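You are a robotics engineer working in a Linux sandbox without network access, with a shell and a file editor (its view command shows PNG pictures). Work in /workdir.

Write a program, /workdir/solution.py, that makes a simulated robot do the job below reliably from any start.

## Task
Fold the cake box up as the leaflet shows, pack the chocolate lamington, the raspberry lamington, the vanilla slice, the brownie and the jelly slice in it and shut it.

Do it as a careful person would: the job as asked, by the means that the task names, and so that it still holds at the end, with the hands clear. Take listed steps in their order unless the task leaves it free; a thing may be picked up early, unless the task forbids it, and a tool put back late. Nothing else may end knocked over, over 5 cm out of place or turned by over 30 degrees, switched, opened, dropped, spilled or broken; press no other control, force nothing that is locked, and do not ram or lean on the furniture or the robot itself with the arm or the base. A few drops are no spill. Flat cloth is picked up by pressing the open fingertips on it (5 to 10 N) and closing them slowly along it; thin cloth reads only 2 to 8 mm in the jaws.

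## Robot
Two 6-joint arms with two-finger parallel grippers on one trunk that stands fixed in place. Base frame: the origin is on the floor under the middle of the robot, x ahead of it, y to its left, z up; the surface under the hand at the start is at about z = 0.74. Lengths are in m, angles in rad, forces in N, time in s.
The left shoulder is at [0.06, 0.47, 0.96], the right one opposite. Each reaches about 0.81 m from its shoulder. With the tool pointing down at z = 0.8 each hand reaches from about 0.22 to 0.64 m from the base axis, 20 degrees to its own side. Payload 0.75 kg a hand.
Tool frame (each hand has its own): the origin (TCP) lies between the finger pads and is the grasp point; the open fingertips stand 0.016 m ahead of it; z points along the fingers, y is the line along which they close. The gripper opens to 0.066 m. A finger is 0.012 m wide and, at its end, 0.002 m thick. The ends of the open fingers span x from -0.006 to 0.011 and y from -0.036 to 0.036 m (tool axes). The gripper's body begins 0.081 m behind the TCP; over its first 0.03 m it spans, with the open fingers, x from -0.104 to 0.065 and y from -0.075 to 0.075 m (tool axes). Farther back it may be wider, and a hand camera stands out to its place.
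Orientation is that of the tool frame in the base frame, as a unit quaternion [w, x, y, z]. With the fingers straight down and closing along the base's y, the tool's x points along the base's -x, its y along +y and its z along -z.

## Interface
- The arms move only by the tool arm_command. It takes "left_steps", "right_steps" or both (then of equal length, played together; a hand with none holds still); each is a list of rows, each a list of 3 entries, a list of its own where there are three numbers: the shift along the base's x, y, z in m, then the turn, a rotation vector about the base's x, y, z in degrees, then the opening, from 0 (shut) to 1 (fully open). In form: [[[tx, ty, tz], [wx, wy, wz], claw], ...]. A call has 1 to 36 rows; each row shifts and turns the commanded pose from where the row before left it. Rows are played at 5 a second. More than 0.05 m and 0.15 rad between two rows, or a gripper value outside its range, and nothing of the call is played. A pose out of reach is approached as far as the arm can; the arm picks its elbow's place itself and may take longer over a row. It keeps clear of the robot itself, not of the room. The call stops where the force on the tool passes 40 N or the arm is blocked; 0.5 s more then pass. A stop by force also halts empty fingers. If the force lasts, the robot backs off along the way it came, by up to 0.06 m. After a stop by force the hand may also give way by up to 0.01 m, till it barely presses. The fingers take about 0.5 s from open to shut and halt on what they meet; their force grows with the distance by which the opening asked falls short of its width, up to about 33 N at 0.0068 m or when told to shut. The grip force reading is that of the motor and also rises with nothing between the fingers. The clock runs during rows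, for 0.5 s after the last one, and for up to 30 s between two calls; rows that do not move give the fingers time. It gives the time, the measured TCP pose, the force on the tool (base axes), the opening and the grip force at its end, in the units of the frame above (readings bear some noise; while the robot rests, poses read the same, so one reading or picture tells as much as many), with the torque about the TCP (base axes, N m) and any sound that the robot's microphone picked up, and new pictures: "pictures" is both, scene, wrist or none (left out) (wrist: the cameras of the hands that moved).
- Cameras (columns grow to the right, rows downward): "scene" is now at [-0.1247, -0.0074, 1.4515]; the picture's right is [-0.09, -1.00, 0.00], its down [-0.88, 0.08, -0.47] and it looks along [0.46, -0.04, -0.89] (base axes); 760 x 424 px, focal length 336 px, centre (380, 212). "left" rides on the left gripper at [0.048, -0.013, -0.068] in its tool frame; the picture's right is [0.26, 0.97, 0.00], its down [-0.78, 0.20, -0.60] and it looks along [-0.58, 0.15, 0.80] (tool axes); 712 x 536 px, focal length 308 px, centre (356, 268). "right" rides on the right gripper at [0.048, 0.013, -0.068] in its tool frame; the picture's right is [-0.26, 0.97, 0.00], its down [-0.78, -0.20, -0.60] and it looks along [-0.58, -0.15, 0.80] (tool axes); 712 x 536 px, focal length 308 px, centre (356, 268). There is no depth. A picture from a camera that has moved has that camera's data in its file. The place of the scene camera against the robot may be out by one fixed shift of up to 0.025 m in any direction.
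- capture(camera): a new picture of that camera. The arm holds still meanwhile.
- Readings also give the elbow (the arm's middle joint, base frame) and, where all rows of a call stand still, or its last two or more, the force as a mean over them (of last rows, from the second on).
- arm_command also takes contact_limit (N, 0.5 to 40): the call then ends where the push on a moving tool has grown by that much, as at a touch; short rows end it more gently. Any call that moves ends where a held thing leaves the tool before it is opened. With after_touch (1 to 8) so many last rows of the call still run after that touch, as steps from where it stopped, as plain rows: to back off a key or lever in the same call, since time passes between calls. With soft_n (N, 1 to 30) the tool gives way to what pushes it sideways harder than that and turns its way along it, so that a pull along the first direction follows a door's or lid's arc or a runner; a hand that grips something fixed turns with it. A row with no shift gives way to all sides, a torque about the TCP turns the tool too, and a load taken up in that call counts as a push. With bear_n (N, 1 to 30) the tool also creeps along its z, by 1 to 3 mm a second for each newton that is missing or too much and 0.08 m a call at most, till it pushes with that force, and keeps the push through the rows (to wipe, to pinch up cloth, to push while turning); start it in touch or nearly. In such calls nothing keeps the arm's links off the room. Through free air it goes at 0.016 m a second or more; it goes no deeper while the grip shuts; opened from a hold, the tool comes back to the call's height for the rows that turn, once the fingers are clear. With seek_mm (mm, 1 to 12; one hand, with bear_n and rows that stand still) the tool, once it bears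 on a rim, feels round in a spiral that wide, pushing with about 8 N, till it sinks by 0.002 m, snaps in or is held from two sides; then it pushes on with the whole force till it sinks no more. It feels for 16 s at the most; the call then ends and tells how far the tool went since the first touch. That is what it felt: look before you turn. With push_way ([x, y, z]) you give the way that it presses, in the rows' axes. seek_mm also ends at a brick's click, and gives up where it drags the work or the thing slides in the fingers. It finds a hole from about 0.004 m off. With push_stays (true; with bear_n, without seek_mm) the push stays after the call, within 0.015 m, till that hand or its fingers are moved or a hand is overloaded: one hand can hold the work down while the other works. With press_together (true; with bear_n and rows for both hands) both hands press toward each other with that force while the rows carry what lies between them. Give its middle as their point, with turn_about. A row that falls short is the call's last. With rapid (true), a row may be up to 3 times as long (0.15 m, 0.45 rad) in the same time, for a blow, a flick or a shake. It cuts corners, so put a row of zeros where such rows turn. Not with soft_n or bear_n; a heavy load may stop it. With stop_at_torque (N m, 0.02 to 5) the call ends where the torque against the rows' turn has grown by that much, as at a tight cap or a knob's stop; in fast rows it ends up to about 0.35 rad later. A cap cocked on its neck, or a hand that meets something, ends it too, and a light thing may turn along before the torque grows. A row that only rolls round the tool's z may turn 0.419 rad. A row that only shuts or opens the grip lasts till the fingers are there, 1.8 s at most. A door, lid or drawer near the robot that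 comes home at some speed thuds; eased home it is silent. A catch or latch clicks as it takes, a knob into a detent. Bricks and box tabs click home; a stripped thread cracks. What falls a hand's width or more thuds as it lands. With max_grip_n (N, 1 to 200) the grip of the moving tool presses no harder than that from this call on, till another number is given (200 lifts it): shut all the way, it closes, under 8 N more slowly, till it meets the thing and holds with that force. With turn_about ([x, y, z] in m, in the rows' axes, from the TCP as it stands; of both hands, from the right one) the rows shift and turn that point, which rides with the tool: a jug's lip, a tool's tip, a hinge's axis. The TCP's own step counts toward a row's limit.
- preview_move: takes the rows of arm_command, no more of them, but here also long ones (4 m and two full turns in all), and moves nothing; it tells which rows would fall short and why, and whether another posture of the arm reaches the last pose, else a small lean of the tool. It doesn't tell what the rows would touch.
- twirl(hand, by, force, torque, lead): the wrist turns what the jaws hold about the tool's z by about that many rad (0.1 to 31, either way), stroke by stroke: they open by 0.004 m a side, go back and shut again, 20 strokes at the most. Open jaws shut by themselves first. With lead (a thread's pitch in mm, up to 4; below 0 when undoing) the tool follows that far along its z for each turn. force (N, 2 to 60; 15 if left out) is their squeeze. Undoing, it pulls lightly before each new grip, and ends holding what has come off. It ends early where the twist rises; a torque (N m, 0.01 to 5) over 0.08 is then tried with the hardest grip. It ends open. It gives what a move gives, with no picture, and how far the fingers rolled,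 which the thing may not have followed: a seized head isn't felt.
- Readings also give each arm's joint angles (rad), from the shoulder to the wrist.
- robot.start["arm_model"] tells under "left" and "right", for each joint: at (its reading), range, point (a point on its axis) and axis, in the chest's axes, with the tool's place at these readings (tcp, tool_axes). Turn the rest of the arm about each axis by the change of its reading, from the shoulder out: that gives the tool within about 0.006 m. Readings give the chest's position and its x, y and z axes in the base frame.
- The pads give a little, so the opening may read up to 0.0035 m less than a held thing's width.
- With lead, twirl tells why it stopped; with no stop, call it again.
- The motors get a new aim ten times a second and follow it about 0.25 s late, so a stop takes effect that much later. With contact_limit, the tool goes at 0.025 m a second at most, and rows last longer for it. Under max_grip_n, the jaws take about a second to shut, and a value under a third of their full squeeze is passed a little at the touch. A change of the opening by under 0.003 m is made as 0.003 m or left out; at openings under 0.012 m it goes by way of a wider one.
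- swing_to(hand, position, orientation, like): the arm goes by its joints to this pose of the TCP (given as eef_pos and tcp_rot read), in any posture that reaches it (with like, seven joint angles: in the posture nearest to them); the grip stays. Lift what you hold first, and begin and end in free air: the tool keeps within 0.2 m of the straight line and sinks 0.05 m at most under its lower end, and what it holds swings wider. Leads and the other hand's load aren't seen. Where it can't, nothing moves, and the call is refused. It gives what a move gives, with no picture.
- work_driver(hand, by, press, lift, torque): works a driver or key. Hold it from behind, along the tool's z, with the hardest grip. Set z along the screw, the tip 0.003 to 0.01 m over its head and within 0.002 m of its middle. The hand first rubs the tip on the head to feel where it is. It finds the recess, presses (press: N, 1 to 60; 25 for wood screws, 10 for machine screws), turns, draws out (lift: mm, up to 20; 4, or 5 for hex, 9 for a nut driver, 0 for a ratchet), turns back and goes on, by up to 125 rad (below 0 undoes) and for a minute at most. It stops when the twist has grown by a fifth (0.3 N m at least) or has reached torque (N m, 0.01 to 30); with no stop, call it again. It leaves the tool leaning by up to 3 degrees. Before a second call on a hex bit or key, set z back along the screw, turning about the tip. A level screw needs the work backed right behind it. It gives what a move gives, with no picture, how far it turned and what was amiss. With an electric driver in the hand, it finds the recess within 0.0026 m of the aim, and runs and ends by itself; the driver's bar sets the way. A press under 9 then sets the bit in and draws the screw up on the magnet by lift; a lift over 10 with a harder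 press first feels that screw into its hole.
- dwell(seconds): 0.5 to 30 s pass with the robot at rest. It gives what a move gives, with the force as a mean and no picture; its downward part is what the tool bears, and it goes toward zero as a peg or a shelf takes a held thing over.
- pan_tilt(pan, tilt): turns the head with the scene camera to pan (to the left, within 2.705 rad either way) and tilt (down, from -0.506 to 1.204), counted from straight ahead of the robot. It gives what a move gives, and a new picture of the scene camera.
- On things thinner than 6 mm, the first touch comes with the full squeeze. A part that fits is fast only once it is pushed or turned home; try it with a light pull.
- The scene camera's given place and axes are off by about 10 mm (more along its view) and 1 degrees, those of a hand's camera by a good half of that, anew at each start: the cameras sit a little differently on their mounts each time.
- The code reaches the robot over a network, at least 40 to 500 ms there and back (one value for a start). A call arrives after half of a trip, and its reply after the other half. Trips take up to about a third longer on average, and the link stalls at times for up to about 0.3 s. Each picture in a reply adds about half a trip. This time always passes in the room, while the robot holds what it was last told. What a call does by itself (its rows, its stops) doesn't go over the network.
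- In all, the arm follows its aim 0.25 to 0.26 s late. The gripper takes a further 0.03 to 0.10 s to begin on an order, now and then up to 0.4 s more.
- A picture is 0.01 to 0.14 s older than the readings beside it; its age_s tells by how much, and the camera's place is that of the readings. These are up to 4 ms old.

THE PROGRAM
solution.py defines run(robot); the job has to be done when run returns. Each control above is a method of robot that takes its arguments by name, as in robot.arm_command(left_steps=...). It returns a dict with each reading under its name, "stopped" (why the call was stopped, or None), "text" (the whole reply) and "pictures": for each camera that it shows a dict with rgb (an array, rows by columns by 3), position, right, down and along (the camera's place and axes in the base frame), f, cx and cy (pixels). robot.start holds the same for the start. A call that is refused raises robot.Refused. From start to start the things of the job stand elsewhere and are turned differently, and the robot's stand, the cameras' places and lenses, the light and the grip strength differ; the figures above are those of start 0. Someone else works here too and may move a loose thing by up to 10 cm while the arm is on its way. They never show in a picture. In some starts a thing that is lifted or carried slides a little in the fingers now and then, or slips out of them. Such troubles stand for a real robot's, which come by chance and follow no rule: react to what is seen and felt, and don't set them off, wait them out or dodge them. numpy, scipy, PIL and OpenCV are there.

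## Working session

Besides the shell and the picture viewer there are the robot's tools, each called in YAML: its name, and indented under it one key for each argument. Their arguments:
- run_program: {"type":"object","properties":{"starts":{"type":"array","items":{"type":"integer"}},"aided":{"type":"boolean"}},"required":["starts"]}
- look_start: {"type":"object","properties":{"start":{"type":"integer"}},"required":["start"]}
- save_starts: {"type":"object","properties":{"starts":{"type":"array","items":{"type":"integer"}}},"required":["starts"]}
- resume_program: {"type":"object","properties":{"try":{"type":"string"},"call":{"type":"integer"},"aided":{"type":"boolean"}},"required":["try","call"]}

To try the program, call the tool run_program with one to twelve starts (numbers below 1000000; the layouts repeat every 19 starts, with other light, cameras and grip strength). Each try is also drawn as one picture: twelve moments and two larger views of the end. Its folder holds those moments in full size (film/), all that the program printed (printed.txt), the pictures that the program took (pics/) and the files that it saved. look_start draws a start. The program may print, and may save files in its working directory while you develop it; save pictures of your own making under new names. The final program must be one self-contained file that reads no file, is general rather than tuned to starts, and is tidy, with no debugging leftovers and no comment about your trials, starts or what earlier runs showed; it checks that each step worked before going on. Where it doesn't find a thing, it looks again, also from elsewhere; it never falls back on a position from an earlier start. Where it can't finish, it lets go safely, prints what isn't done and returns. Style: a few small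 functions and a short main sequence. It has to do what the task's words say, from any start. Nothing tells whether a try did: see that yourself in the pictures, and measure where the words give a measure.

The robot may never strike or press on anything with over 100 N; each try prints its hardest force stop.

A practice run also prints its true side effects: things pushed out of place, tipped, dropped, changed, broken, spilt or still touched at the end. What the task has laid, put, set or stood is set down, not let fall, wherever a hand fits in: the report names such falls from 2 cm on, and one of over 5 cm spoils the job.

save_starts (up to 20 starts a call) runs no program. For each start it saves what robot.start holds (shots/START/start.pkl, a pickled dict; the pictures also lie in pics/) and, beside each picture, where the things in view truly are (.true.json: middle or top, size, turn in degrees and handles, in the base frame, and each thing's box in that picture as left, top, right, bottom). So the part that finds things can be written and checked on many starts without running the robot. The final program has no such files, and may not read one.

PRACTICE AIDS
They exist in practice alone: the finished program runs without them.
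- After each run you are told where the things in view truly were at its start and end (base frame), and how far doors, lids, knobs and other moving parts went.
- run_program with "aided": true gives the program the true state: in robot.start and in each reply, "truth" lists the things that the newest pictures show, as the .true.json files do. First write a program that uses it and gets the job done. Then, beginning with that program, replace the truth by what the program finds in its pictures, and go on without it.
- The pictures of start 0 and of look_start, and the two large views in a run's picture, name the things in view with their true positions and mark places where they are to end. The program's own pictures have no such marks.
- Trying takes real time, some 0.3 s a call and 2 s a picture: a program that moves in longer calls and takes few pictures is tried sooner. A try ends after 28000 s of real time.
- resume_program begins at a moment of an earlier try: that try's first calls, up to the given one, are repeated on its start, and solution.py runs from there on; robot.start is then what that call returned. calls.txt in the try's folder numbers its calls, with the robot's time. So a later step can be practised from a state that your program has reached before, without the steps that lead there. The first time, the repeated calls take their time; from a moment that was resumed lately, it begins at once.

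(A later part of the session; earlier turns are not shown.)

```bash
cd /workdir && cat c3_room.py c4_fold.py c5_front.py
```

```text
# ---------------------------------------------------------------- making room for a step

class Room:
    """The table's near edge and a height map of what stands on it, from the scene pictures."""
    CELLS = np.mgrid[100:900:5, -500:950:5, 0:1][..., 0].transpose(1, 2, 0)

    def __init__(self, rig):
        table, card, x = False, False, self.CELLS[..., 0]
        for picture in rig.views:
            uv = picture.project(rig.camera(picture), self.CELLS)[0]
            red, warm, light = (sample(picture.colour[..., i], uv) for i in range(3))
            table = table | (light > -.55) & (red < .07)
            card = card | (light > -.7) & (red >= .07) & (red < .5) & (warm > .01) & (x < 680)
        self.edge = min(310, np.percentile(x[opened(table, 7).argmax(0), 0][60:240], 30))
        free = opened(~opened(~(table | card), 2), 5)
        parts = cv2.connectedComponents(free.astype(np.uint8), connectivity=4)[1]
        free = parts == np.bincount(parts[parts > 0]).argmax()
        board = (abs(carry(inv(rig.places['board']), self.CELLS)[..., :2]) - (75, 135)).max(2)
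        tall = opened(~free & (x > 320) & (board > 35), 7)
        depth = np.cumsum(tall, 0) * tall - cv2.distanceTransform((~tall).astype(np.uint8), cv2.DIST_L2, 5)
        self.height = np.maximum(8.5 * depth, 40 - 2 * np.maximum(board, 0))

    def clearance(self, points):
        """About how far these points are from the things on the table."""
        return (points[..., 2] - sample(self.height, (points[..., 1::-1] - self.CELLS[0, 0, 1::-1]) / 5)) / 2

    def margin(self, poses):
        """By how much a hand at these poses clears those things, and keeps over the table where it works low."""
        low = [T[0, 3] - self.edge for T in poses if T[2, 3] < 50]
        return min([(self.clearance(hand_balls(poses)) - HAND[:, 3]).min() + 8, *low])


def take(rig, goal, jaws=30., hand='left'):
    """Comes down on an upright wall and grips it."""
    rig.travel(hand, shift(z=50) @ goal, jaws)
    rig.settle(hand, shift(z=34) @ goal, jaws, 1.5)
    rig.move(hand, (goal, jaws))
    rig.grip(hand, 0)


def drag(rig, goal):
    """Slides the flat blank to a place on the table under two fingertips."""
    grasp = shift(0, 0, 3) @ DOWN
    rig.travel('left', shift(z=60) @ rig.box() @ grasp)
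    rig.look('left')
    rig.settle('left', shift(z=6) @ rig.box() @ grasp, 66, 2)
    here, d = rig.box() @ grasp, gap(rig.box(), goal) * [1, 1, 0, 0, 0, 0]
    push = rig.press('left', here, 66, 22) * -Z + 7 * d[:3] / (norm(d) + 10)
    say(rig.st('left'))
    rig.move('left', *[(nudge(here, u * d), 66, push) for u in np.linspace(.1, 1, 10)])
    say(rig.st('left'))
    rig.disturbed(8, 3, shift(*gap(here, rig.tool('left'))[:3]))
    rig.move('left', (rig.tool('left'), 66), (shift(z=70) @ rig.tool('left'), 66))


def path_to(rig, goal):
    return [nudge(rig.box(), u * gap(rig.box(), goal)) for u in np.linspace(0, 1, 5)]


def side_grips(rig, goal):
    """The ways in which the left hand can take the box to this pose by an upright side, with their margins."""
    sides = [PANELS[side][1][0] for side in ('right side', 'left side') if rig.angle(side) > 60]
    grips = [shift(x, 0, 32) @ turn(X, lean) @ turn(Z, yaw) @ DOWN for x in sides for yaw in (90, -90) for lean in (0, -20)]
    ways = [[T @ grip for T in path_to(rig, goal)] for grip in grips]
    return [(rig.margin('left', way[::2], 0) - way[0][2, 2] * 30 - 30, way) for way in ways]


def shove(rig, goal):
    """Takes the box by a side and sets it down at this pose."""
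    way = max(side_grips(rig, goal), key=lambda grip: min(15, grip[0]))[1]
    take(rig, way[0])
    before = rig.tool('left')
    rig.move('left', *[(shift(z=3) @ T, 0) for T in way], (way[-1], 0), mm=15)
    say('shove', rig.st('left'), end='')
    rig.disturbed(5, 2, rig.tool('left') @ inv(before))
    rig.grip('left', 30)
    rig.move('left', (shift(z=50) @ rig.tool('left'), 30), (shift(z=90) @ rig.tool('left'), 66), mm=20)


def best_place(rig, tasks, cost):
    """The cheapest place for the box at which each task (hand, {style: poses}) can be done in one of its styles."""
    room, here, frames = Room(rig), rig.box(), rig.frames()
    outline = np.concatenate([carry(frames[name], EDGE_POINT[EDGE_PANEL == i][::8]) for i, name in enumerate(NAMES)])
    flat = max(rig.angle('right side'), rig.angle('left side')) < 60
    yaws = [heading(here[:3, 0])] if flat else range(-24, 33, 8)
    places = [shift(x, y) @ turn(Z, yaw) for x in range(280, 481, 15) for y in range(0, 441, 30) for yaw in yaws]
    best, chosen = -np.inf, None
    for place in [here] + sorted(places, key=cost):
        if 10 - cost(place) <= best:
            break
        M, floor = place @ inv(here), best + cost(place)
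        least = min(10, room.clearance(carry(M, outline)).min() + 5, place[0, 3] - room.edge - 35)
        styles = []
        for hand, ways in tasks:
            if least > floor:
                margins = {style: min(least, room.margin(M @ way)) for style, way in ways.items()}
                margins = {style: min(m, rig.margin(hand, M @ ways[style], floor)) for style, m in margins.items() if m > floor}
                styles.append(max(margins, key=margins.get, default=None))
                least = margins.get(styles[-1], -np.inf)
        if least > floor and place is not here:
            passing = [room.clearance(carry(T @ inv(here), outline)).min() for T in path_to(rig, place)]
            least = min(least, min(passing) - min(0, passing[0]) + 10, 10 if flat else max(m for m, _ in side_grips(rig, place)) + 5)
        if least > floor:
            best, chosen = least - cost(place), (place, styles, least)
    return chosen


def arrange(rig, *tasks, cost=lambda place: 0):
    """Moves the box, if need be, to where the tasks can be done. Gives the style for each."""
    here = rig.box()

    def effort(place):
        d = gap(here, place)
        return cost(place) + (6 + norm(d * [1, 1, 0, 0, 0, 2]) / 40 if d.any() else 0)

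    place, styles, least = best_place(rig, [(hand, {k: np.array(v) for k, v in ways.items()}) for hand, ways in tasks], effort)
    say('arrange', place[:2, 3], f'{heading(place[:3, 0]):.0f}', styles, f'{least:.0f}')
    if norm(gap(here, place)) > 1:
        (drag if max(rig.angle('right side'), rig.angle('left side')) < 60 else shove)(rig, place)
        rig.look('left')
        say(gap(place, rig.box()), rig.A())
    return styles


# ---------------------------------------------------------------- folding with one hand

class Jaws:
    """Poses of a hand that closes across a crease, in that crease's frame (x out along the flat panel, z up)."""

    def __init__(self, rig, frame, hand='left', camera_side=(-1, 1, 0)):
        self.rig, self.frame, self.hand = rig, frame, hand
        self.flip, self.skew = np.sign(self.F[:3, 1] @ camera_side), 0.

    @property
    def F(self):
        return self.frame()

    def at(self, x, z, lean=0., jaws=66., finger=0, y=0.):
        """Waypoint with the outer (1) or inner (-1) fingertip, or their middle (0), at x, y, z; the hand leans outward."""
        T = self.F @ shift(x, y, z) @ turn(Y, lean) @ shift(-finger * jaws / 2, 0, 4.5 * abs(sin(self.skew)))
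        return T @ turn(X, self.skew) @ turn(Z, -90 * self.flip) @ DOWN, jaws

    def tip(self, finger):
        return carry(inv(self.F) @ self.rig.tool(self.hand), finger * self.flip * self.rig.width(self.hand) / 2 * Y)

    def lean(self):
        z = (inv(self.F) @ self.rig.tool(self.hand))[:3, 2]
        return np.degrees(np.arctan2(-z[0], -z[2]))

    def torque(self):
        return self.F[:3, 1] @ self.rig.now[self.hand + '_wrist_torque']

    def swept(self, x, z, lean, about, degrees):
        """The hand's poses, from where it is, as it shifts and leans about a point."""
        F, here = self.F, self.rig.tool(self.hand)
        about = self.tip(0) if about is None else np.asarray(about, float)
        return [F @ shift(x * u, 0, z * u) @ turn(Y, lean * u, about) @ inv(F) @ here
                for u in np.linspace(0, 1, int(abs(lean) / degrees - .01) + 2)]

    def step(self, x=0., z=0., lean=0., about=None, degrees=6., **options):
        """Shifts and leans the hand's aim, so that a push that it exerts is kept."""
        rig, hand = self.rig, self.hand
        way = [rig.arms[hand].forward(q)[0] for q in rig.solve(hand, self.swept(x, z, lean, about, degrees))]
        aim = nudge(rig.aim[hand], -rig.trim[hand])
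        return rig.play({hand: [(nudge(aim, gap(way[0], T)), rig.jaws[hand]) for T in way[1:]]}, degrees=8, **options)

    def go(self, x=0., z=0., lean=0., about=None, degrees=6., **options):
        """Shifts and leans the hand from where it is."""
        jaws = self.rig.jaws[self.hand]
        return self.rig.move(self.hand, *[(T, jaws) for T in self.swept(x, z, lean, about, degrees)[1:]], degrees=8, **options)

    def leave(self, mm=70.):
        """Draws the hand back along its fingers."""
        return self.go(mm * sin(self.lean()), mm * cos(self.lean()), mm=15)


def inward(rig, hand):
    """Which way along a crease the middle of the box lies."""
    return np.sign(carry(inv(hand.F), rig.box()[:3, 3])[1])


def pinch_ear(rig, ear):
    """Raises a flat ear a little: one fingertip holds the side down, the other lifts the ear's end by friction."""
    hand = Jaws(rig, lambda: rig.hinge(ear))
    y = 4 * inward(rig, hand)
    rig.travel('left', *hand.at(64, 50, 5.5, finger=1, y=y))
    rig.look('left')
    rig.settle('left', *hand.at(62, 9, 5.5, finger=1, y=y))
    rig.look('left')
    rig.settle('left', *hand.at(60.5, 3.5, 5.5, finger=1, y=y))
    rig.press('left', *hand.at(60.5, 0, 5.5, finger=1, y=y), 26)
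    least = hand.torque()
    say('pinch', rig.st('left', hand.F, hand.flip), f'L{hand.lean():.1f} T{least:.2f}', end='')
    for n in range(12):
        hand.step(lean=-(1.5 if n == 0 else .5))
        least = min(least, hand.torque())
        if hand.torque() > least + .45:
            break
    say(' n', n, rig.st('left', hand.F, hand.flip), f'L{hand.lean():.1f} T{hand.torque():.2f}')
    rig.grip('left', 0, 8)
    say(rig.st('left', hand.F, hand.flip), end='')
    hand.step(lean=-34, about=hand.tip(-1), degrees=6)
    say(rig.st('left', hand.F, hand.flip), end='')
    rig.grip('left', 66)
    hand.go(z=50, lean=30)
    rig.disturbed()
    say('=>', rig.A())


def raise_side(rig, side, ear, tilt=54):
    """Takes the raised ear edge to edge and bends the side up by it."""
    hand = Jaws(rig, lambda: rig.hinge(side))
    e = rig.angle(ear)
    y = (93 + 35 * cos(e)) * np.sign((inv(hand.F) @ rig.hinge(ear))[1, 3])
    z = max(3, 35 * sin(e) - 4)
    rig.travel('left', *hand.at(27, z + 40, y=y), height=50)
    rig.look('left')
    rig.settle('left', *hand.at(27, z + 16, y=y))
    rig.settle('left', *hand.at(27, z, y=y))
    say('edge', rig.st('left', hand.F), end='')
    rig.grip('left', 0, 25)
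    say(rig.st('left', hand.F), end='')
    hand.go(z=4, lean=-tilt, about=(0, 0, 0))
    say(rig.st('left', hand.F), end='')
    rig.now.update(rig.robot.dwell(seconds=5))
    hand.go(z=3, lean=.5 * tilt, about=(0, 0, 0))
    say(rig.st('left', hand.F), end='')
    rig.grip('left', 58)
    hand.leave(50)
    rig.disturbed()
    say('=>', rig.A())


def forked(hand, length, depth, angle, lean=None, jaws=0., out=0., back=0.):
    """Waypoint at which a panel at this angle has its edge so deep on the outer finger, and the jaws shut on it."""
    lean = min(12, 87 - angle) if lean is None else lean
    up, across, normal = (np.array([sin(a), cos(a)]) for a in (lean, lean + 90, -angle))
    edge = length * np.array([cos(angle), sin(angle)]) - 1.5 * normal
    tip = edge + (back - depth) * up + (out - .095 * depth) * across
    width = (3 + (edge - tip) @ normal) / sin(angle + lean)
    return hand.at(*tip, lean, jaws or width, 1)[0], jaws


def fork(rig, hand, length, depth, start, end, hold):
    """Draws a panel whose edge lies on the outer finger into the jaws, bends it over and lets it come back."""
    rig.move('left', *[forked(hand, length, depth, a) for a in np.linspace(start, end, 18)], degrees=6, max_grip_n=200)
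    say(rig.st('left', hand.F, hand.flip), end='')
    rig.wait(hold)
    rest = set_after(end - 4, hold)
    rig.move('left', *[forked(hand, length, depth, a, 87 - a) for a in np.linspace(end, rest, 10)[1:]], degrees=7)
    say(rig.st('left', hand.F, hand.flip), end='')
    return rest


def fold_side(rig, side, end=144, hold=30):
    """Catches the edge of a side that stands a little off the table, and folds it."""
    hand, start = Jaws(rig, lambda: rig.hinge(side)), rig.angle(side)
    depth = min(30, (53 * sin(start) - .5) / cos(12))
    jaws = min(66, depth / np.tan(np.radians(start + 12)) + 26)
    rig.travel('left', *forked(hand, 53, depth, start, 12, jaws, 8, depth + 25), height=50)
    rig.look('left')
    rig.settle('left', *forked(hand, 53, depth, start, 12, jaws, 6, depth + 8))
    rig.settle('left', *forked(hand, 53, depth, start, 12, jaws, 5, 2), tries=1)
    rig.settle('left', *forked(hand, 53, depth, start, 12, jaws), tries=1)
    say(f'fold d{depth:.0f}', rig.st('left', hand.F, hand.flip), end='')
    rig.move('left', forked(hand, 53, depth, start, 12, jaws - 20), forked(hand, 53, depth, start), mm=3)
    say(rig.st('left', hand.F, hand.flip), end='')
    fork(rig, hand, 53, depth, start, end, hold)
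    rig.grip('left', 36)
    hand.leave(depth + 30)
    rig.disturbed()
    say('=>', rig.A())


# ---------------------------------------------------------------- the front and the back

def fold_ear(rig, ear, end=138, hold=20):
    """Works the jaws like a compass: one fingertip pins the box down, the other sweeps the ear in."""
    sx, sy = np.sign(PANELS[ear][1])

    def at(angle, flip, push=0., off=0., up=0.):
        """The sweeping tip stands at this angle from the ear's flat place."""
        r, z = np.interp(angle, (0, 130, 150), (28, 31, 31)), np.interp(angle, (30, 80, 130), (8, 12, 27))
        pin, tip = (carry(rig.box(), (sx * (91.5 + off - v), sy * (93 + u), z + up))
                    for u, v, z in ((12, 63, 3), (r * cos(angle), r * sin(angle), z)))
        y = flip * (tip - pin) / norm(tip - pin)
        x = np.cross(Z, y) / norm(y[:2])
        lean = turn(Y, -flip * sx * sy * np.interp(angle, (90, 130), (24, 8)))
        return pose(np.c_[x, y, np.cross(x, y)], (pin + tip) / 2 + Z) @ lean, min(66, norm(tip - pin)), -push * Z

    angles = np.linspace(-4, end, 14)
    flip = max((1, -1), key=lambda flip: rig.margin('left', [at(a, flip)[0] for a in angles[::4]]))
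    say(flip, rig.margin('left', [at(a, flip)[0] for a in angles[::4]]))
    rig.travel('left', *at(-4, flip, 0, 22, 80)[:2])
    rig.look('left')
    rig.settle('left', *at(-4, flip, 0, 22, 55)[:2], tolerance=2)
    rig.settle('left', *at(-4, flip, 0, 10, 10)[:2], tries=1)
    rig.move('left', at(-4, flip, 0, 0, 6), at(-4, flip), mm=4)
    newtons = rig.press('left', *at(-4, flip)[:2], 22)
    say('ear', rig.st('left'), end='')
    for i in range(0, 14, 5):
        rig.move('left', *[at(a, flip, newtons) for a in angles[i:i + 5]])
        say(rig.st('left'), end='')
    rig.now.update(rig.robot.dwell(seconds=hold))
    rig.move('left', *[at(a, flip, newtons / 2) for a in np.linspace(end, 48, 7)], at(48, flip, up=75))
    rig.disturbed()
    say('=>', rig.A())


def tip_over(rig, wall, end=87, hold=25, newtons=25):
    """Bends a flat wall up: holds the box by the top corner of a side and tips it over onto that wall."""
    F, side = rig.hinge(wall), 'left side'
    corner = carry(inv(F) @ rig.frames()[side], (-135.5, 85 * np.sign(PANELS[wall][1][1]), 0))
    grasp = shift(*corner) @ turn(Y, -33) @ turn(Z, 180) @ DOWN

    def at(angle, push=0.):
        return F @ turn(Y, angle) @ grasp, 0, push * (.25 * sin(3 * min(angle, 60)) * F[:3, 0] - Z)

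    say(rig.margin('left', [at(a)[0] for a in range(0, end, 11)]))
    take(rig, at(0)[0])
    say('tip', rig.st('left'), end='')
    rig.move('left', at(7), at(14))
    say(rig.st('left'), end='')
    push = rig.press('left', at(14)[0], 0, newtons)
    say(f'push {push:.0f}', rig.st('left'), end='')
    way = [at(a, push * np.interp(a, (35, 70), (1, .5))) for a in np.linspace(14, end, 13)]
    for i in range(0, 12, 3):
        rig.move('left', *way[i:i + 4], degrees=6)
        say(rig.st('left'), end='')
    rig.wait(hold)
    rig.move('left', *[at(a, 4 * a / end) for a in np.linspace(end, 0, 13)[1:]], degrees=8)
    say(rig.st('left'), end='')
    rig.grip('left', 30)
    rig.move('left', (rig.tool('left') @ shift(z=-60), 30))
    rig.disturbed()
    say('=>', rig.A())


ROLL = ('front wall', 'wall top', 'inner wall')


def on_roll(rig, angles, along, x=0.):
    """A point on the outside of the inner wall, so far from its crease, with the front's creases at these angles."""
    return carry(rig.bent(dict(zip(ROLL, angles)))['inner wall'], (x, -156.5 - along, -1.5))


def crease_top(rig, low=44, end=-37, hold=20):
    """Takes the front wall's rim between the fingertips, with the inner wall deep in the jaws, and bends the wall top over."""
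    hand = Jaws(rig, lambda: rig.hinge('front wall'), camera_side=(-1, 0, 0))

    def at(wall, lean, back=-2., push=0., jaws=0.):
        x, z = 53 * cos(wall) + back * sin(lean), 1.5 + 53 * sin(wall) + back * cos(lean)
        return *hand.at(x, z, lean, jaws), -push * Z

    start = rig.angle('front wall')
    rig.travel('left', *at(start, 90 - start, 85, jaws=66)[:2])
    rig.look('left')
    start = rig.angle('front wall')
    rig.settle('left', *at(start, 90 - start, 66, jaws=30)[:2])
    rig.settle('left', *at(start, 90 - start, jaws=30)[:2])
    rig.grip('left', 0, 14)
    say('top', rig.st('left'), end='')
    for way in np.linspace((start, 90 - start, -2, 2), (low, end, 4, 5), 15).reshape(3, 5, 4):
        rig.move('left', *[at(*a) for a in way], degrees=7)
        say(rig.st('left'), end='')
    rig.now.update(rig.robot.dwell(seconds=hold))
    rig.move('left', *[at(*a) for a in np.linspace((low, end, 4), (start, -10, 4), 7)[1:]], degrees=7)
    say(rig.st('left'), end='')
    rig.grip('left', 40)
    hand.leave(80)
    rig.disturbed()
    say('=>', rig.A())


def lock_front(rig, slide=30, along=39):
    """Rolls the inner wall over the ears and down, with the other finger behind the front wall, and squeezes it home.

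    The inner finger's back takes the wall's edge along. It overshoots, so that the box slides and the front wall stands up.
    """
    hand = Jaws(rig, lambda: rig.hinge('front wall'), camera_side=(-1, 0, 0))
    rest, ahead = np.array([rig.angle(name) for name in ROLL]), rig.box()[:3, 1]
    x, _, z = carry(inv(hand.F), on_roll(rig, rest, 49))
    first, level = np.array([x + 13, z - 6, -22]), np.array([-3 - along - slide, 66, 8])

    def rolling(slope):
        x, z = -7 - along * cos(slope) - 1.5 * sin(slope), 54.5 - along * sin(slope) + 1.5 * cos(slope)
        lean = 14 * cos(slope)
        jaws = min(66, (1.5 + 12 * cos(slope) ** 2 - x) / cos(lean))
        return *hand.at(x - slide - 3, z, lean, jaws, -1), 8 * (-Z * np.clip(1.6 - slope / 45, 0, 1) + (.3 - slope / 110) * ahead)

    rig.travel('left', *hand.at(*first + [12, 30, 0], finger=-1))
    rig.settle('left', *hand.at(*first + [4, 0, 0], finger=-1))
    say('lock', rig.st('left'), end='')
    for u in np.linspace(0, 1, 7)[1:]:
        rig.move('left', (*hand.at(*first + np.array([u, min(1, 1.15 * u), u]) * (level - first), finger=-1), 2 * ahead - 3 * Z), mm=6)
        say(rig.st('left'), end='')
    for slope in (6, -12, 12, -6, 15, 30, 45, 60, 75, 90):
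        rig.move('left', rolling(slope), mm=5)
        say(rig.st('left'), end='')
    for _ in range(5):
        rig.grip('left', 0)
        say(rig.st('left'), end='')
        if rig.width('left') < 11:
            break
        rig.grip('left', rig.width('left') + 6)
    clicked = False
    for lean in (-hand.lean() - 10, 14, -18):
        if not clicked:
            hand.step(z=-3 * rig.give('left'), lean=lean, degrees=3)
            clicked = 'click' in rig.now['text']
            say(rig.st('left'), end='')
    rig.move('left', hand.at(*hand.tip(0)[::2], 0, 0))
    rig.grip('left', 66)
    hand.leave(70)
    rig.disturbed()
    say('=>', rig.A())


def square(rig, side):
    """Pinches a side that has sagged outward upright again."""
    x = 93 * np.sign(PANELS[side][1][0])
    take(rig, max((rig.box() @ shift(x, 0, 34) @ turn(Z, yaw) @ DOWN for yaw in (90, -90)), key=lambda T: rig.margin('left', [T])), 44)
    rig.move('left', (rig.tool('left'), 30), (shift(z=60) @ rig.tool('left'), 30))
    rig.disturbed(4, 2)
    say('square', rig.A())
```

```bash
cd /workdir && cat c6_lid.py c7_cake.py c8_shut.py dev.py exp.py mk.py r.sh
```

```text
# ---------------------------------------------------------------- the lid

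def lifted(rig, degrees):
    """The motion that swings the lid up from the table about the back wall's foot."""
    F = rig.hinge('back wall')
    return turn(F[:3, 1], -degrees, F[:3, 3])


def rolled(hand, length, angle, push=0., slack=0., pin=35):
    """Waypoint at which the inner fingertip pins the lid down and the outer finger holds a flap at this angle."""
    lean = np.interp(angle, (70, 120, 140, 160), (-8, -34, -34, -26))
    edge = np.array([pin + length * cos(angle) + 1.5 * sin(angle), length * sin(angle) - 1.5 * cos(angle) - 1.5])
    on_edge = edge @ [cos(lean) - .095 * sin(lean), -sin(lean) - .095 * cos(lean)]
    on_back = (1.5 + pin * sin(angle) + 1.5 * cos(angle)) / sin(angle + lean)
    return *hand.at(-pin, 1.5, lean, slack + (on_edge if angle + lean < 85 else on_back), -1), -push * Z


def fold_flap(rig, flap, end=160, hold=12, newtons=25):
    """Folds a wing or the flap of the raised lid.

    With the outer finger under its edge, the inner fingertip takes the lid down to the table, where it is folded.
    """
    flat = rig.box() @ shift(z=1.5) @ flat_hinge(flap)
    hand, start = Jaws(rig, lambda: flat), rig.angle('back wall') + rig.angle('lid')
    wing = 'wing' in flap
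    length = 42 if wing else 44

    def hovering(slope, up=0., out=0.):
        tip = carry(lifted(rig, slope) @ flat, (length - 75 + out + .35 * slope * wing, 0, 1.5 + up))
        x, y, z = carry(inv(flat), tip)
        return hand.at(x, z, 35 - slope * (not wing), 66, -1, y)

    def room(style):
        hand.flip, hand.skew = style
        way = [hovering(start, 60, 30), hovering(start), hovering(landing), hand.at(21, 0, 20)]
        way += [forked(hand, length, 28, a) for a in range(45, 126, 16)] + [rolled(hand, length, a) for a in (70, 120, 160)]
        return rig.margin('left', [w[0] for w in way]) - abs(hand.skew) / 4

    landing = np.degrees(38 / (PANELS[flap][1][1] - 96.5 - 31 * (not wing)))
    say(room(max([(flip, skew) for flip in (1, -1) for skew in (0, 20, -20)], key=room)), hand.flip, hand.skew)
    rig.travel('left', *hovering(start, 60, 30), height=180)
    rig.look('left')
    flat = rig.box() @ shift(z=1.5) @ flat_hinge(flap)
    rig.settle('left', *hovering(start, 12, 26))
    rig.settle('left', *hovering(start, 5, 2), tries=1)
    say('curl', rig.st('left'), end='')
    rig.move('left', *[hovering(slope) for slope in np.linspace(start, landing, 6)], degrees=6)
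    say(rig.st('left'), end='')
    for lean, jaws in ((35, 56), (30, 46), (22, 38), (12, 32)):
        rig.move('left', (*hand.at(length - 21, -1, lean, jaws, 1), -4 * Z), mm=4)
        say(rig.st('left'), end='')
    rest = fork(rig, hand, length, 28, 45, 126, 0)
    x, _, z = hand.tip(0)
    flat = flat @ shift(x - z * np.tan(np.radians(hand.lean())))
    rig.move('left', rolled(hand, length, rest, slack=5), mm=5)
    say(rig.st('left'), end='')
    push = rig.press('left', *rolled(hand, length, rest, slack=5)[:2], newtons)
    say(rig.st('left'), end='')
    way = [rolled(hand, length, a, push) for a in np.linspace(rest, end, 13)]
    ironing = [(*hand.at(-24, z, lean, jaws, 1), -push * Z) for z, lean, jaws in ((6, -14, 22), (3, 2, 36))]
    rig.move('left', *way)
    say(push, rig.st('left'), end='')
    rig.move('left', *ironing)
    say(rig.st('left'), end='')
    rig.wait(hold)
    rig.move('left', ironing[0], *way[:4:-2], rolled(hand, length, 85, slack=5), degrees=7)
    say(rig.st('left'), end='')
    grasp = hand.at(-3, 16, -10)[0]
    rig.move('left', (grasp, 24), (grasp, 0), max_grip_n=15)
    rig.move('left', *[(lifted(rig, slope) @ grasp, 0) for slope in np.linspace(0, start, 6)], degrees=7)
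    say(rig.st('left'), end='')
    rig.grip('left', 40)
    rig.move('left', (rig.tool('left') @ shift(z=-70), 40), mm=15)
    rig.disturbed()
    say('=>', rig.A())


# ---------------------------------------------------------------- the cakes

BROWN, ROSY = ((.28, -.12, -1.8), (.8, .17, .15)), ((.4, -.5, -.5), (2.5, -.03, .7))
YELLOW, WHITE = ((.05, -.015, .36), (.27, .6, 1)), ((.07, -.25, .1), (.33, -.02, 1))
# thing: size, depth of its coloured part, range of its colour, and its usual colour
LOOKS = {
    'chocolate lamington': ((44, 44, 28), 25, BROWN, (.41, .04, -.2)),
    'raspberry lamington': ((44, 44, 28), 25, ROSY, (.58, -.26, .3)),
    'vanilla slice': ((36, 54, 27), 2, YELLOW, (.19, .06, .55)),
    'brownie': ((36, 54, 24), 24, BROWN, (.42, .04, -.62)),
    'jelly slice': ((36, 54, 26), 4, ROSY, (1.1, -.2, -.05)),
    'board': ((150, 270, 10), 5, WHITE, (.17, -.09, .45)),
}


def find(picture, camera, name, guess, radius):
    """The pose of a cake or the board that stands within radius of the guess and as high, or None."""
    size, depth, colours, usual = LOOKS[name]
    corners = np.array([(x * size[0], y * size[1], size[2] - z) for x in (-.5, .5) for y in (-.5, .5) for z in (0, depth)])
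    found = []
    for outline, free, colour in picture.patches(*colours):
        x, y, _ = picture.on_plane(camera, outline, guess[2, 3] + corners[:, 2].mean()).mean(0)
        place, off = pose(guess[:3, :3], (x, y, guess[2, 3])), norm([x, y] - guess[:2, 3])
        share = cv2.contourArea(outline) / cv2.contourArea(picture.hull(camera, carry(place, corners)))
        if off < radius and .35 < share < 1.5:
            found.append((norm((colour - usual) * [.5, 1, 1]) + .5 * abs(share - .85) + .1 * off / radius, free, place))
    if found:
        _, free, place = min(found, key=lambda f: f[0])
        return picture.fit_block(camera, free, corners, place)


SLOTS = {'chocolate lamington': (-33, 42), 'raspberry lamington': (33, 42),
         'vanilla slice': (0, -24), 'brownie': (52, -24), 'jelly slice': (-52, -24)}
# The outline of the fingers and the cameras across the jaws: x and z from the fingertips.
PROFILE = np.linspace([(-110, 0, -98), (-55, 0, -98), (-31, 0, -75), (5, 0, 0), (21, 0, -75), (32, 0, -82), (60, 0, -82)],
                      [(-55, 0, -98), (-31, 0, -75), (-5, 0, 0), (21, 0, -75), (32, 0, -82), (60, 0, -82), (60, 0, -105)], 20).reshape(-1, 3)


def slot(rig, name):
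    return rig.box() @ shift(*SLOTS[name], 3)


def cake_grip(spin, lean):
    """The hand's pose against a cake: closing across its width (spin 90 or 270) or its length."""
    return shift(z=11) @ turn(Z, spin) @ turn(Y, -lean) @ DOWN


def grip_margin(rig, hand, T):
    """By how much a hand can reach this pose from above, and keeps off the box's walls there."""
    P = carry(inv(rig.box()) @ T, PROFILE)
    walls = np.maximum(abs(abs(P[:, :2]).max(1) - 92) - 6, P[:, 2] - 55).min()
    return min(walls + 3, rig.margin(hand, [T, shift(z=65) @ T], 0)) if walls > -3 else walls


def best_carry(rig, name, source, target):
    """How best to take a cake from one place to another: merit (below 0 if it can't be), hand, grip, turn of the cake."""
    square, options = 'lamington' in name, []
    for hand in OFFSET:
        for lean in (0, 12, 24, 30, 35, -12):
            pick, put = ({spin: grip_margin(rig, hand, T @ cake_grip(spin, lean)) for spin in range(0, 360, 90)} for T in (source, target))
            for a in pick:
                for b in put:
                    margin = min(pick[a], put[b], 6)
                    if square or (a - b) % 180 == 0:
                        ease = 1 - abs(lean) / 150 - .3 * (a % 180 == 0 and not square) - .05 * (b % 180 == 0) - .02 * (a != b)
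                        options.append((margin * ease, hand, (a, lean), b - a))
    return max(options)


def surface(rig, place):
    """This pose, set on what lies under it: the box's floor, the board or the table."""
    on_box, on_board = (abs(carry(inv(T), place[:3, 3])[:2]) for T in (rig.box(), rig.places['board']))
    return shift(z=(3 if (on_box < 92).all() else 10 if (on_board < (75, 135)).all() else 0) - place[2, 3]) @ place


def spot(rig, picture, name, radius):
    """Looks for a cake within radius of where it was. Tells whether it is there."""
    for _ in range(2):
        place = find(picture, rig.camera(picture), name, rig.places[name], radius)
        if place is None:
            return False
        old, step = rig.places[name], 90 if 'lamington' in name else 180
        place = surface(rig, place @ turn(Z, -step * round(gap(old, place)[5] / step)))
        rig.places[name] = place
        if place[2, 3] == old[2, 3]:
            break
    return True


def pick(rig, hand, name, grip):
    """Takes a cake gently. Tells whether it is in the jaws."""
    width = LOOKS[name][0][grip[0] % 180 == 0]
    jaws = min(66, width + 16)
    rig.travel(hand, shift(z=65) @ rig.places[name] @ cake_grip(*grip), height=75 if rig.tool(hand)[1, 3] < rig.box()[1, 3] + 80 else None)
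    for height in (65, 32):
        before = rig.places[name]
        rig.settle(hand, shift(z=height) @ before @ cake_grip(*grip), 66, 2 if height > 40 else 1)
        if not spot(rig, rig.capture(hand), name, 40) or norm(gap(before, rig.places[name])) > (35 if height > 40 else 10):
            return False
        say('spot', gap(before, rig.places[name]), end='')
    goal = rig.places[name] @ cake_grip(*grip)
    rig.settle(hand, shift(z=22) @ goal, jaws)
    rig.settle(hand, goal, jaws, 1.5, 1)
    rig.grip(hand, 0, 3.5)
    say(rig.st(hand), end='')
    if abs(rig.width(hand) - width) < 6:
        return True
    release(rig, hand, jaws)
    return False


def release(rig, hand, jaws):
    rig.grip(hand, jaws)
    rig.move(hand, (shift(z=65) @ rig.tool(hand), jaws))


def put(rig, hand, name, target):
    """Carries the cake in the jaws to a place, given against the box, and sets it down. Tells whether it got there."""
    width, grip = rig.width(hand), inv(rig.places[name]) @ rig.tool(hand)
    rig.move(hand, (shift(z=45) @ rig.tool(hand), 0))
    for height in (70, 60, 10, 0):
        if rig.width(hand) < width - 8:
            rig.grip(hand, 66)
            return False
        goal = shift(z=height) @ rig.box() @ target @ grip
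        if height > 68:
            rig.travel(hand, goal, 0, 78)
            rig.look(hand)
        else:
            rig.settle(hand, goal, 0, 1.2, 2 if height else 1)
        say(rig.st(hand), end='')
    rig.places[name] = rig.box() @ target
    release(rig, hand, width + 9)
    return True


def survey(rig):
    """Finds the board and the cakes in a new scene picture. Gives the names of the cakes that show."""
    picture = rig.look('scene')
    board = find(picture, rig.camera(picture), 'board', rig.places.get('board', shift(450, -100)), 330)
    if board is not None:
        rig.places['board'] = board
    for name in SLOTS:
        rig.places.setdefault(name, shift(450, -100, 10))
    return [name for name in SLOTS if 'board' in rig.places and (spot(rig, picture, name, 30) or spot(rig, picture, name, 450))]


def packed(rig, name):
    x, y, _ = carry(inv(rig.box()), rig.places[name][:3, 3])
    return norm(np.subtract((x, y), SLOTS[name])) < 12


def halfway(rig, name):
    """A free place on the board or in the box from which the other hand can take a cake on."""
    places = [rig.places['board'] @ shift(x, y, 10) for x in (-38, 38) for y in (-90, 0, 90)] + [slot(rig, other) for other in SLOTS]
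    free = [T for T in places if min(norm(gap(T, rig.places[other])[:2]) for other in SLOTS) > 50]
    free.sort(key=lambda T: max(norm((T[:3, 3] - arm.shoulder)[:2]) for arm in rig.arms.values()))
    return max(free[:3], key=lambda T: min(best_carry(rig, name, *leg)[0] for leg in ((rig.places[name], T), (T, slot(rig, name)))))


def pack(rig, name):
    """Puts a cake in its place in the box, with the hand that reaches both; else by way of a place in between."""
    for _ in range(6):
        target = slot(rig, name)
        merit, hand, grip, spin = best_carry(rig, name, rig.places[name], target)
        if merit <= 0:
            target = halfway(rig, name)
            merit, hand, grip, spin = best_carry(rig, name, rig.places[name], target)
        say('\npack', name, hand, grip, spin, f'{merit:.1f}', target[:3, 3], end=' ')
        rig.park('left' if hand == 'right' else 'right')
        if not (pick(rig, hand, name, grip) and put(rig, hand, name, inv(rig.box()) @ target @ turn(Z, spin))):
            rig.park(hand)
            survey(rig)
        if packed(rig, name):
            return
    raise Failed(f'the {name} is not packed')


# ---------------------------------------------------------------- shutting the lid

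def behind_lid(rig, wall, lid, flip, ahead=0., push=0., off=0.):
    """Waypoint at which the back of the shut fingers lies on the lid's far end, with the two creases at these angles."""
    slope = wall + lid
    corner = carry(inv(rig.box()) @ rig.bent({'back wall': wall, 'lid': lid})['lid'], (0, 333, -1.5 - off))
    lean = np.interp(slope, (30, 100), (35, 0))
    down = max(slope, 68 - lean) if slope < 68 - lean else slope
    tip = corner + 25 * np.array([0, -cos(down), -sin(down)]) + (2.4 * min(1, abs(sin(slope)) * 2) - ahead) * Y
    return rig.box() @ shift(*tip) @ turn(X, -lean) @ turn(Z, 90 - 90 * flip) @ DOWN, 0, -push * Z


def shutting(rig):
    """What the two hands have to reach to shut the lid, in their various styles."""
    start = rig.angle('back wall')
    sweeps = {flip: [behind_lid(rig, *angles, flip)[0] for angles in ((start, 0), (90, 0), (90, 45), (90, 90))] for flip in (1, -1)}
    holds = {lean: [shift(z=z) @ side_hold(rig, lean) for z in (0, 50)] for lean in (20, 32, 44)}
    return ('left', sweeps), ('right', holds)


def side_hold(rig, lean):
    return rig.box() @ shift(-91.5, -45, 36) @ turn(Z, 90) @ turn(Y, -lean) @ DOWN


def shut(rig):
    flip, lean = arrange(rig, *shutting(rig))
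    rig.park('left')
    rig.travel('right', shift(z=70) @ side_hold(rig, lean))
    rig.look('right')
    take(rig, side_hold(rig, lean), 24, 'right')
    say('hold', rig.st('right'), end='')
    start = rig.angle('back wall')
    rig.travel('left', behind_lid(rig, start, 0, flip, -45)[0], 0)
    rig.settle('left', behind_lid(rig, start, 0, flip, -15)[0], 0, 2)
    for way in ((start, 0), (55, 0)), ((55, 0), (86, 4)), ((86, 4), (90, 25)), ((90, 25), (90, 50)):
        rig.move('left', *[behind_lid(rig, *angles, flip) for angles in np.linspace(*way, 5)], mm=12)
        say(rig.st('left'), end='')
    rig.grip('right', 20)
    rig.move('right', (rig.tool('right') @ shift(z=-90), 20), mm=20)
    rig.park('right')
    say(rig.st('left'), end='')
    for lid in (60, 68, 74, 78, 82, 86, 90):
        rig.move('left', behind_lid(rig, 90, lid, flip, 2))
        say(rig.st('left'), end='')
    rig.press('left', behind_lid(rig, 90, 90, flip, 2)[0], 0, 16)
    say(rig.st('left'), end='')
    rig.move('left', (shift(z=15) @ rig.tool('left'), 0))
    say(rig.st('left'), end='')
    rig.move('left', (shift(z=120) @ rig.tool('left'), 0))
    say(rig.st('left'), end='')


def nearness(rig):
    """A cost for places of the box: how far its farthest slot is beyond the right hand's easy reach."""
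    shoulder = rig.arms['right'].shoulder
    return lambda place: max(0, max(norm((carry(place, (*xy, 0)) - shoulder)[:2]) for xy in SLOTS.values()) - 665) / 5

# ================================================================ development only
import pickle, base64, time
np.set_printoptions(precision=1, suppress=True, linewidth=200)
SHORT = dict(zip(CREASES, 'RS LS RFE LFE RBE LBE FW WT IW BW LID FL RW LW'.split()))
KEEP = ('x', 'P', 'aim', 'trim', 'going', 'jaws', 'mount', 'places', 'ceiling')


class Spy:
    def __init__(s, robot, n0, T):
        s.r, s.n, s.T, s.start, s.Refused, s.log, s.rig = robot, n0, T, robot.start, robot.Refused, {}, None
        s.take(robot.start)

    def take(s, r):
        for t in r.get('truth', []): s.T[t['name']] = t

    def __getattr__(s, name):
        def call(**k):
            if s.rig: s.rig.snap()
            r = getattr(s.r, name)(**k); s.n += 1; s.take(r)
            for l in r['text'].split('\n'):
                if l.strip() and not l.startswith(('taken', 'time_s', 'left_', 'right_', 'chest', 'head pan', 'left joints allow', 'right joints allow', 'stops so far', 'picture')):
                    print(f'  [{s.n}] ' + l.replace('hand out of reach, approached as far as the arm can', 'OOR')[:120])
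            return r
        return call


class Dev(Rig):
    def __init__(s, robot, pin=True):
        st = pickle.loads(base64.b64decode(RESUME)) if RESUME else None
        spy = Spy(robot, st['n'] if st else 0, st['T'] if st else {})
        s.pin, s.looks, s.score = pin, [], 0
        if st:
            spy.start = {**st['now'], **robot.start, 'arm_model': st['now']['arm_model'], 'chest position': st['now']['chest position']}
        super().__init__(spy); spy.rig = s; s.spy = spy
        if st: s.__dict__.update(st['state'])

    def snap(s):
        extra = {k: v for k, v in s.__dict__.items() if k in KEEP or k in getattr(Rig, 'MORE', ())}
        now = {k: v for k, v in s.now.items() if k not in ('pictures', 'truth', 'text')}
        now.update({k: s.spy.start[k] for k in ('arm_model', 'chest position')})
        s.spy.log[s.spy.n] = pickle.dumps(dict(n=s.spy.n, T=s.spy.T, now=now, state=extra))

    def play(s, *a, **k):
        s.snap(); keep = s.spy.rig; s.spy.rig = None
        try: return super().play(*a, **k)
        finally: s.spy.rig = keep

    def truth(s):
        T = s.spy.T; b = T['cake box']
        return np.r_[1000 * (np.array(b['centre']) - [0, 0, .7415]), b['yaw']], np.array([T.get('cake box ' + c, {'now': 0})['now'] for c in CREASES])

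    def A(s):
        return ' '.join(f'{SHORT[c]}={a:.0f}' for c, a in zip(CREASES, s.truth()[1]) if abs(a) > 1.5)

    def st(s, hand, F=None, k=0):
        F = s.box() if F is None else F; p = carry(inv(F) @ s.tool(hand), [0, k * s.width(hand) / 2, 0]); f = F[:3, :3].T @ s.force(hand)
        b = s.truth()[0]; d = carry(inv(s.box()), b[:3])
        return (f' [{s.spy.n}]({p[0]:.0f},{p[1]:.0f},{p[2]:.0f} w{s.width(hand):.0f} g{s.squeeze(hand):.0f} F{f[0]:.0f},{f[1]:.0f},{f[2]:.0f}'
                f' b{d[0]:.0f},{d[1]:.0f},{b[2]:.0f} y{b[3] - s.x[BOX][5]:.0f} {s.A()})')

    def capture(s, camera):
        p = super().capture(camera)
        s.looks.append(dict(n=s.spy.n, camera=camera, x=s.x.copy(), P=s.P.copy(), mount=dict(s.mount), now={k: v for k, v in s.now.items() if k not in ('text', 'truth')}, T=dict(s.spy.T)))
        s.looks[-1]['now']['pictures'] = {camera: s.now['pictures'][camera]}
        return p

    def use_truth(s):
        b, a = s.truth()
        for i, v, sp in zip((0, 1, 5), b[[0, 1, 3]], (6, 6, 2)): s.forget(BOX.start + i, v, sp)
        for c, v in zip(CREASES, a): s.expect(c, v, .5)

    def look(s, camera, *a, **k):
        if not s.pin:
            p = super().look(camera, *a, **k)
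        else:
            p = s.capture(camera)
            b, a = s.truth(); s.disturbed(1, .3)
            if abs(b[:2] - s.x[BOX][:2]).max() > 25 or abs(b[3] - s.x[BOX][5]) > 8: s.use_truth()
            for c, v in zip(CREASES, a): s.expect(c, v, .5)
            s.x, s.P, s.score = s.fit(p, s.x)
        im = np.ascontiguousarray(np.clip(p.rgb[..., ::-1], 0, 255).astype(np.uint8)); cam = s.camera(p)
        for name, T in s.frames().items():
            O = np.array(PANELS[name][3], float); O = carry(T, np.c_[O, np.zeros(len(O))])
            for a_, b_ in zip(O, np.roll(O, -1, 0)):
                uv, z = p.project(cam, np.linspace(a_, b_, 12)); uv = uv[z > 15]
                if len(uv) > 1: cv2.polylines(im, [np.round(uv * 16).astype(np.int32)], False, (255, 0, 255), 1, cv2.LINE_AA, shift=4)
        cv2.imwrite(f'see_{s.spy.n:03d}_{camera}.jpg', im)
        return p

    def done(s):
        s.snap(); pickle.dump(s.spy.log, open('states.pkl', 'wb')); pickle.dump((s.spy.start['arm_model'], s.looks), open('looks.pkl', 'wb'))


def run(robot):
    rig = Dev(robot); t0 = time.time(); print(time.strftime('%X'))
    try: trial(rig)
    except Failed as e: print('FAILED', e)
    finally: rig.done(); print('real', round(time.time() - t0), 'calls', rig.spy.n)



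LEVEL = 1
def say(*a, level=1, **k):
    if level <= LEVEL: print(*a, **k)

LEVEL = 1
def say(*a, level=1, **k):
    if level <= LEVEL: print(*a, **k)

def trial(rig):

    fold_flap(rig, 'lid flap'); rig.look('left')
    shove(rig, shift(420, 320) @ turn(Z, -8))
    fold_flap(rig, 'left lid wing'); rig.look('left'); rig.look('scene')
# usage: mk.py [run call]   builds solution.py for experiments (optionally with the state of an earlier try)
import sys,glob,pickle,base64
st=''
if len(sys.argv)>2:
    d=glob.glob(f'runs/{int(sys.argv[1]):03d}_*')[0]; st=base64.b64encode(pickle.load(open(d+'/states.pkl','rb'))[int(sys.argv[2])]).decode(); print(d)
s=''.join(open(f).read() for f in sorted(glob.glob('c[0-9]_*.py')))
open('solution.py','w').write(s+f'\nRESUME={st!r}\n'+open('dev.py').read()+open('exp.py').read())
import solution
d=$(ls -d runs/* | tail -1); echo $d; cat $d/printed.txt | sh f.sh "${1:-XX}" | cut -c1-${2:-130}
```

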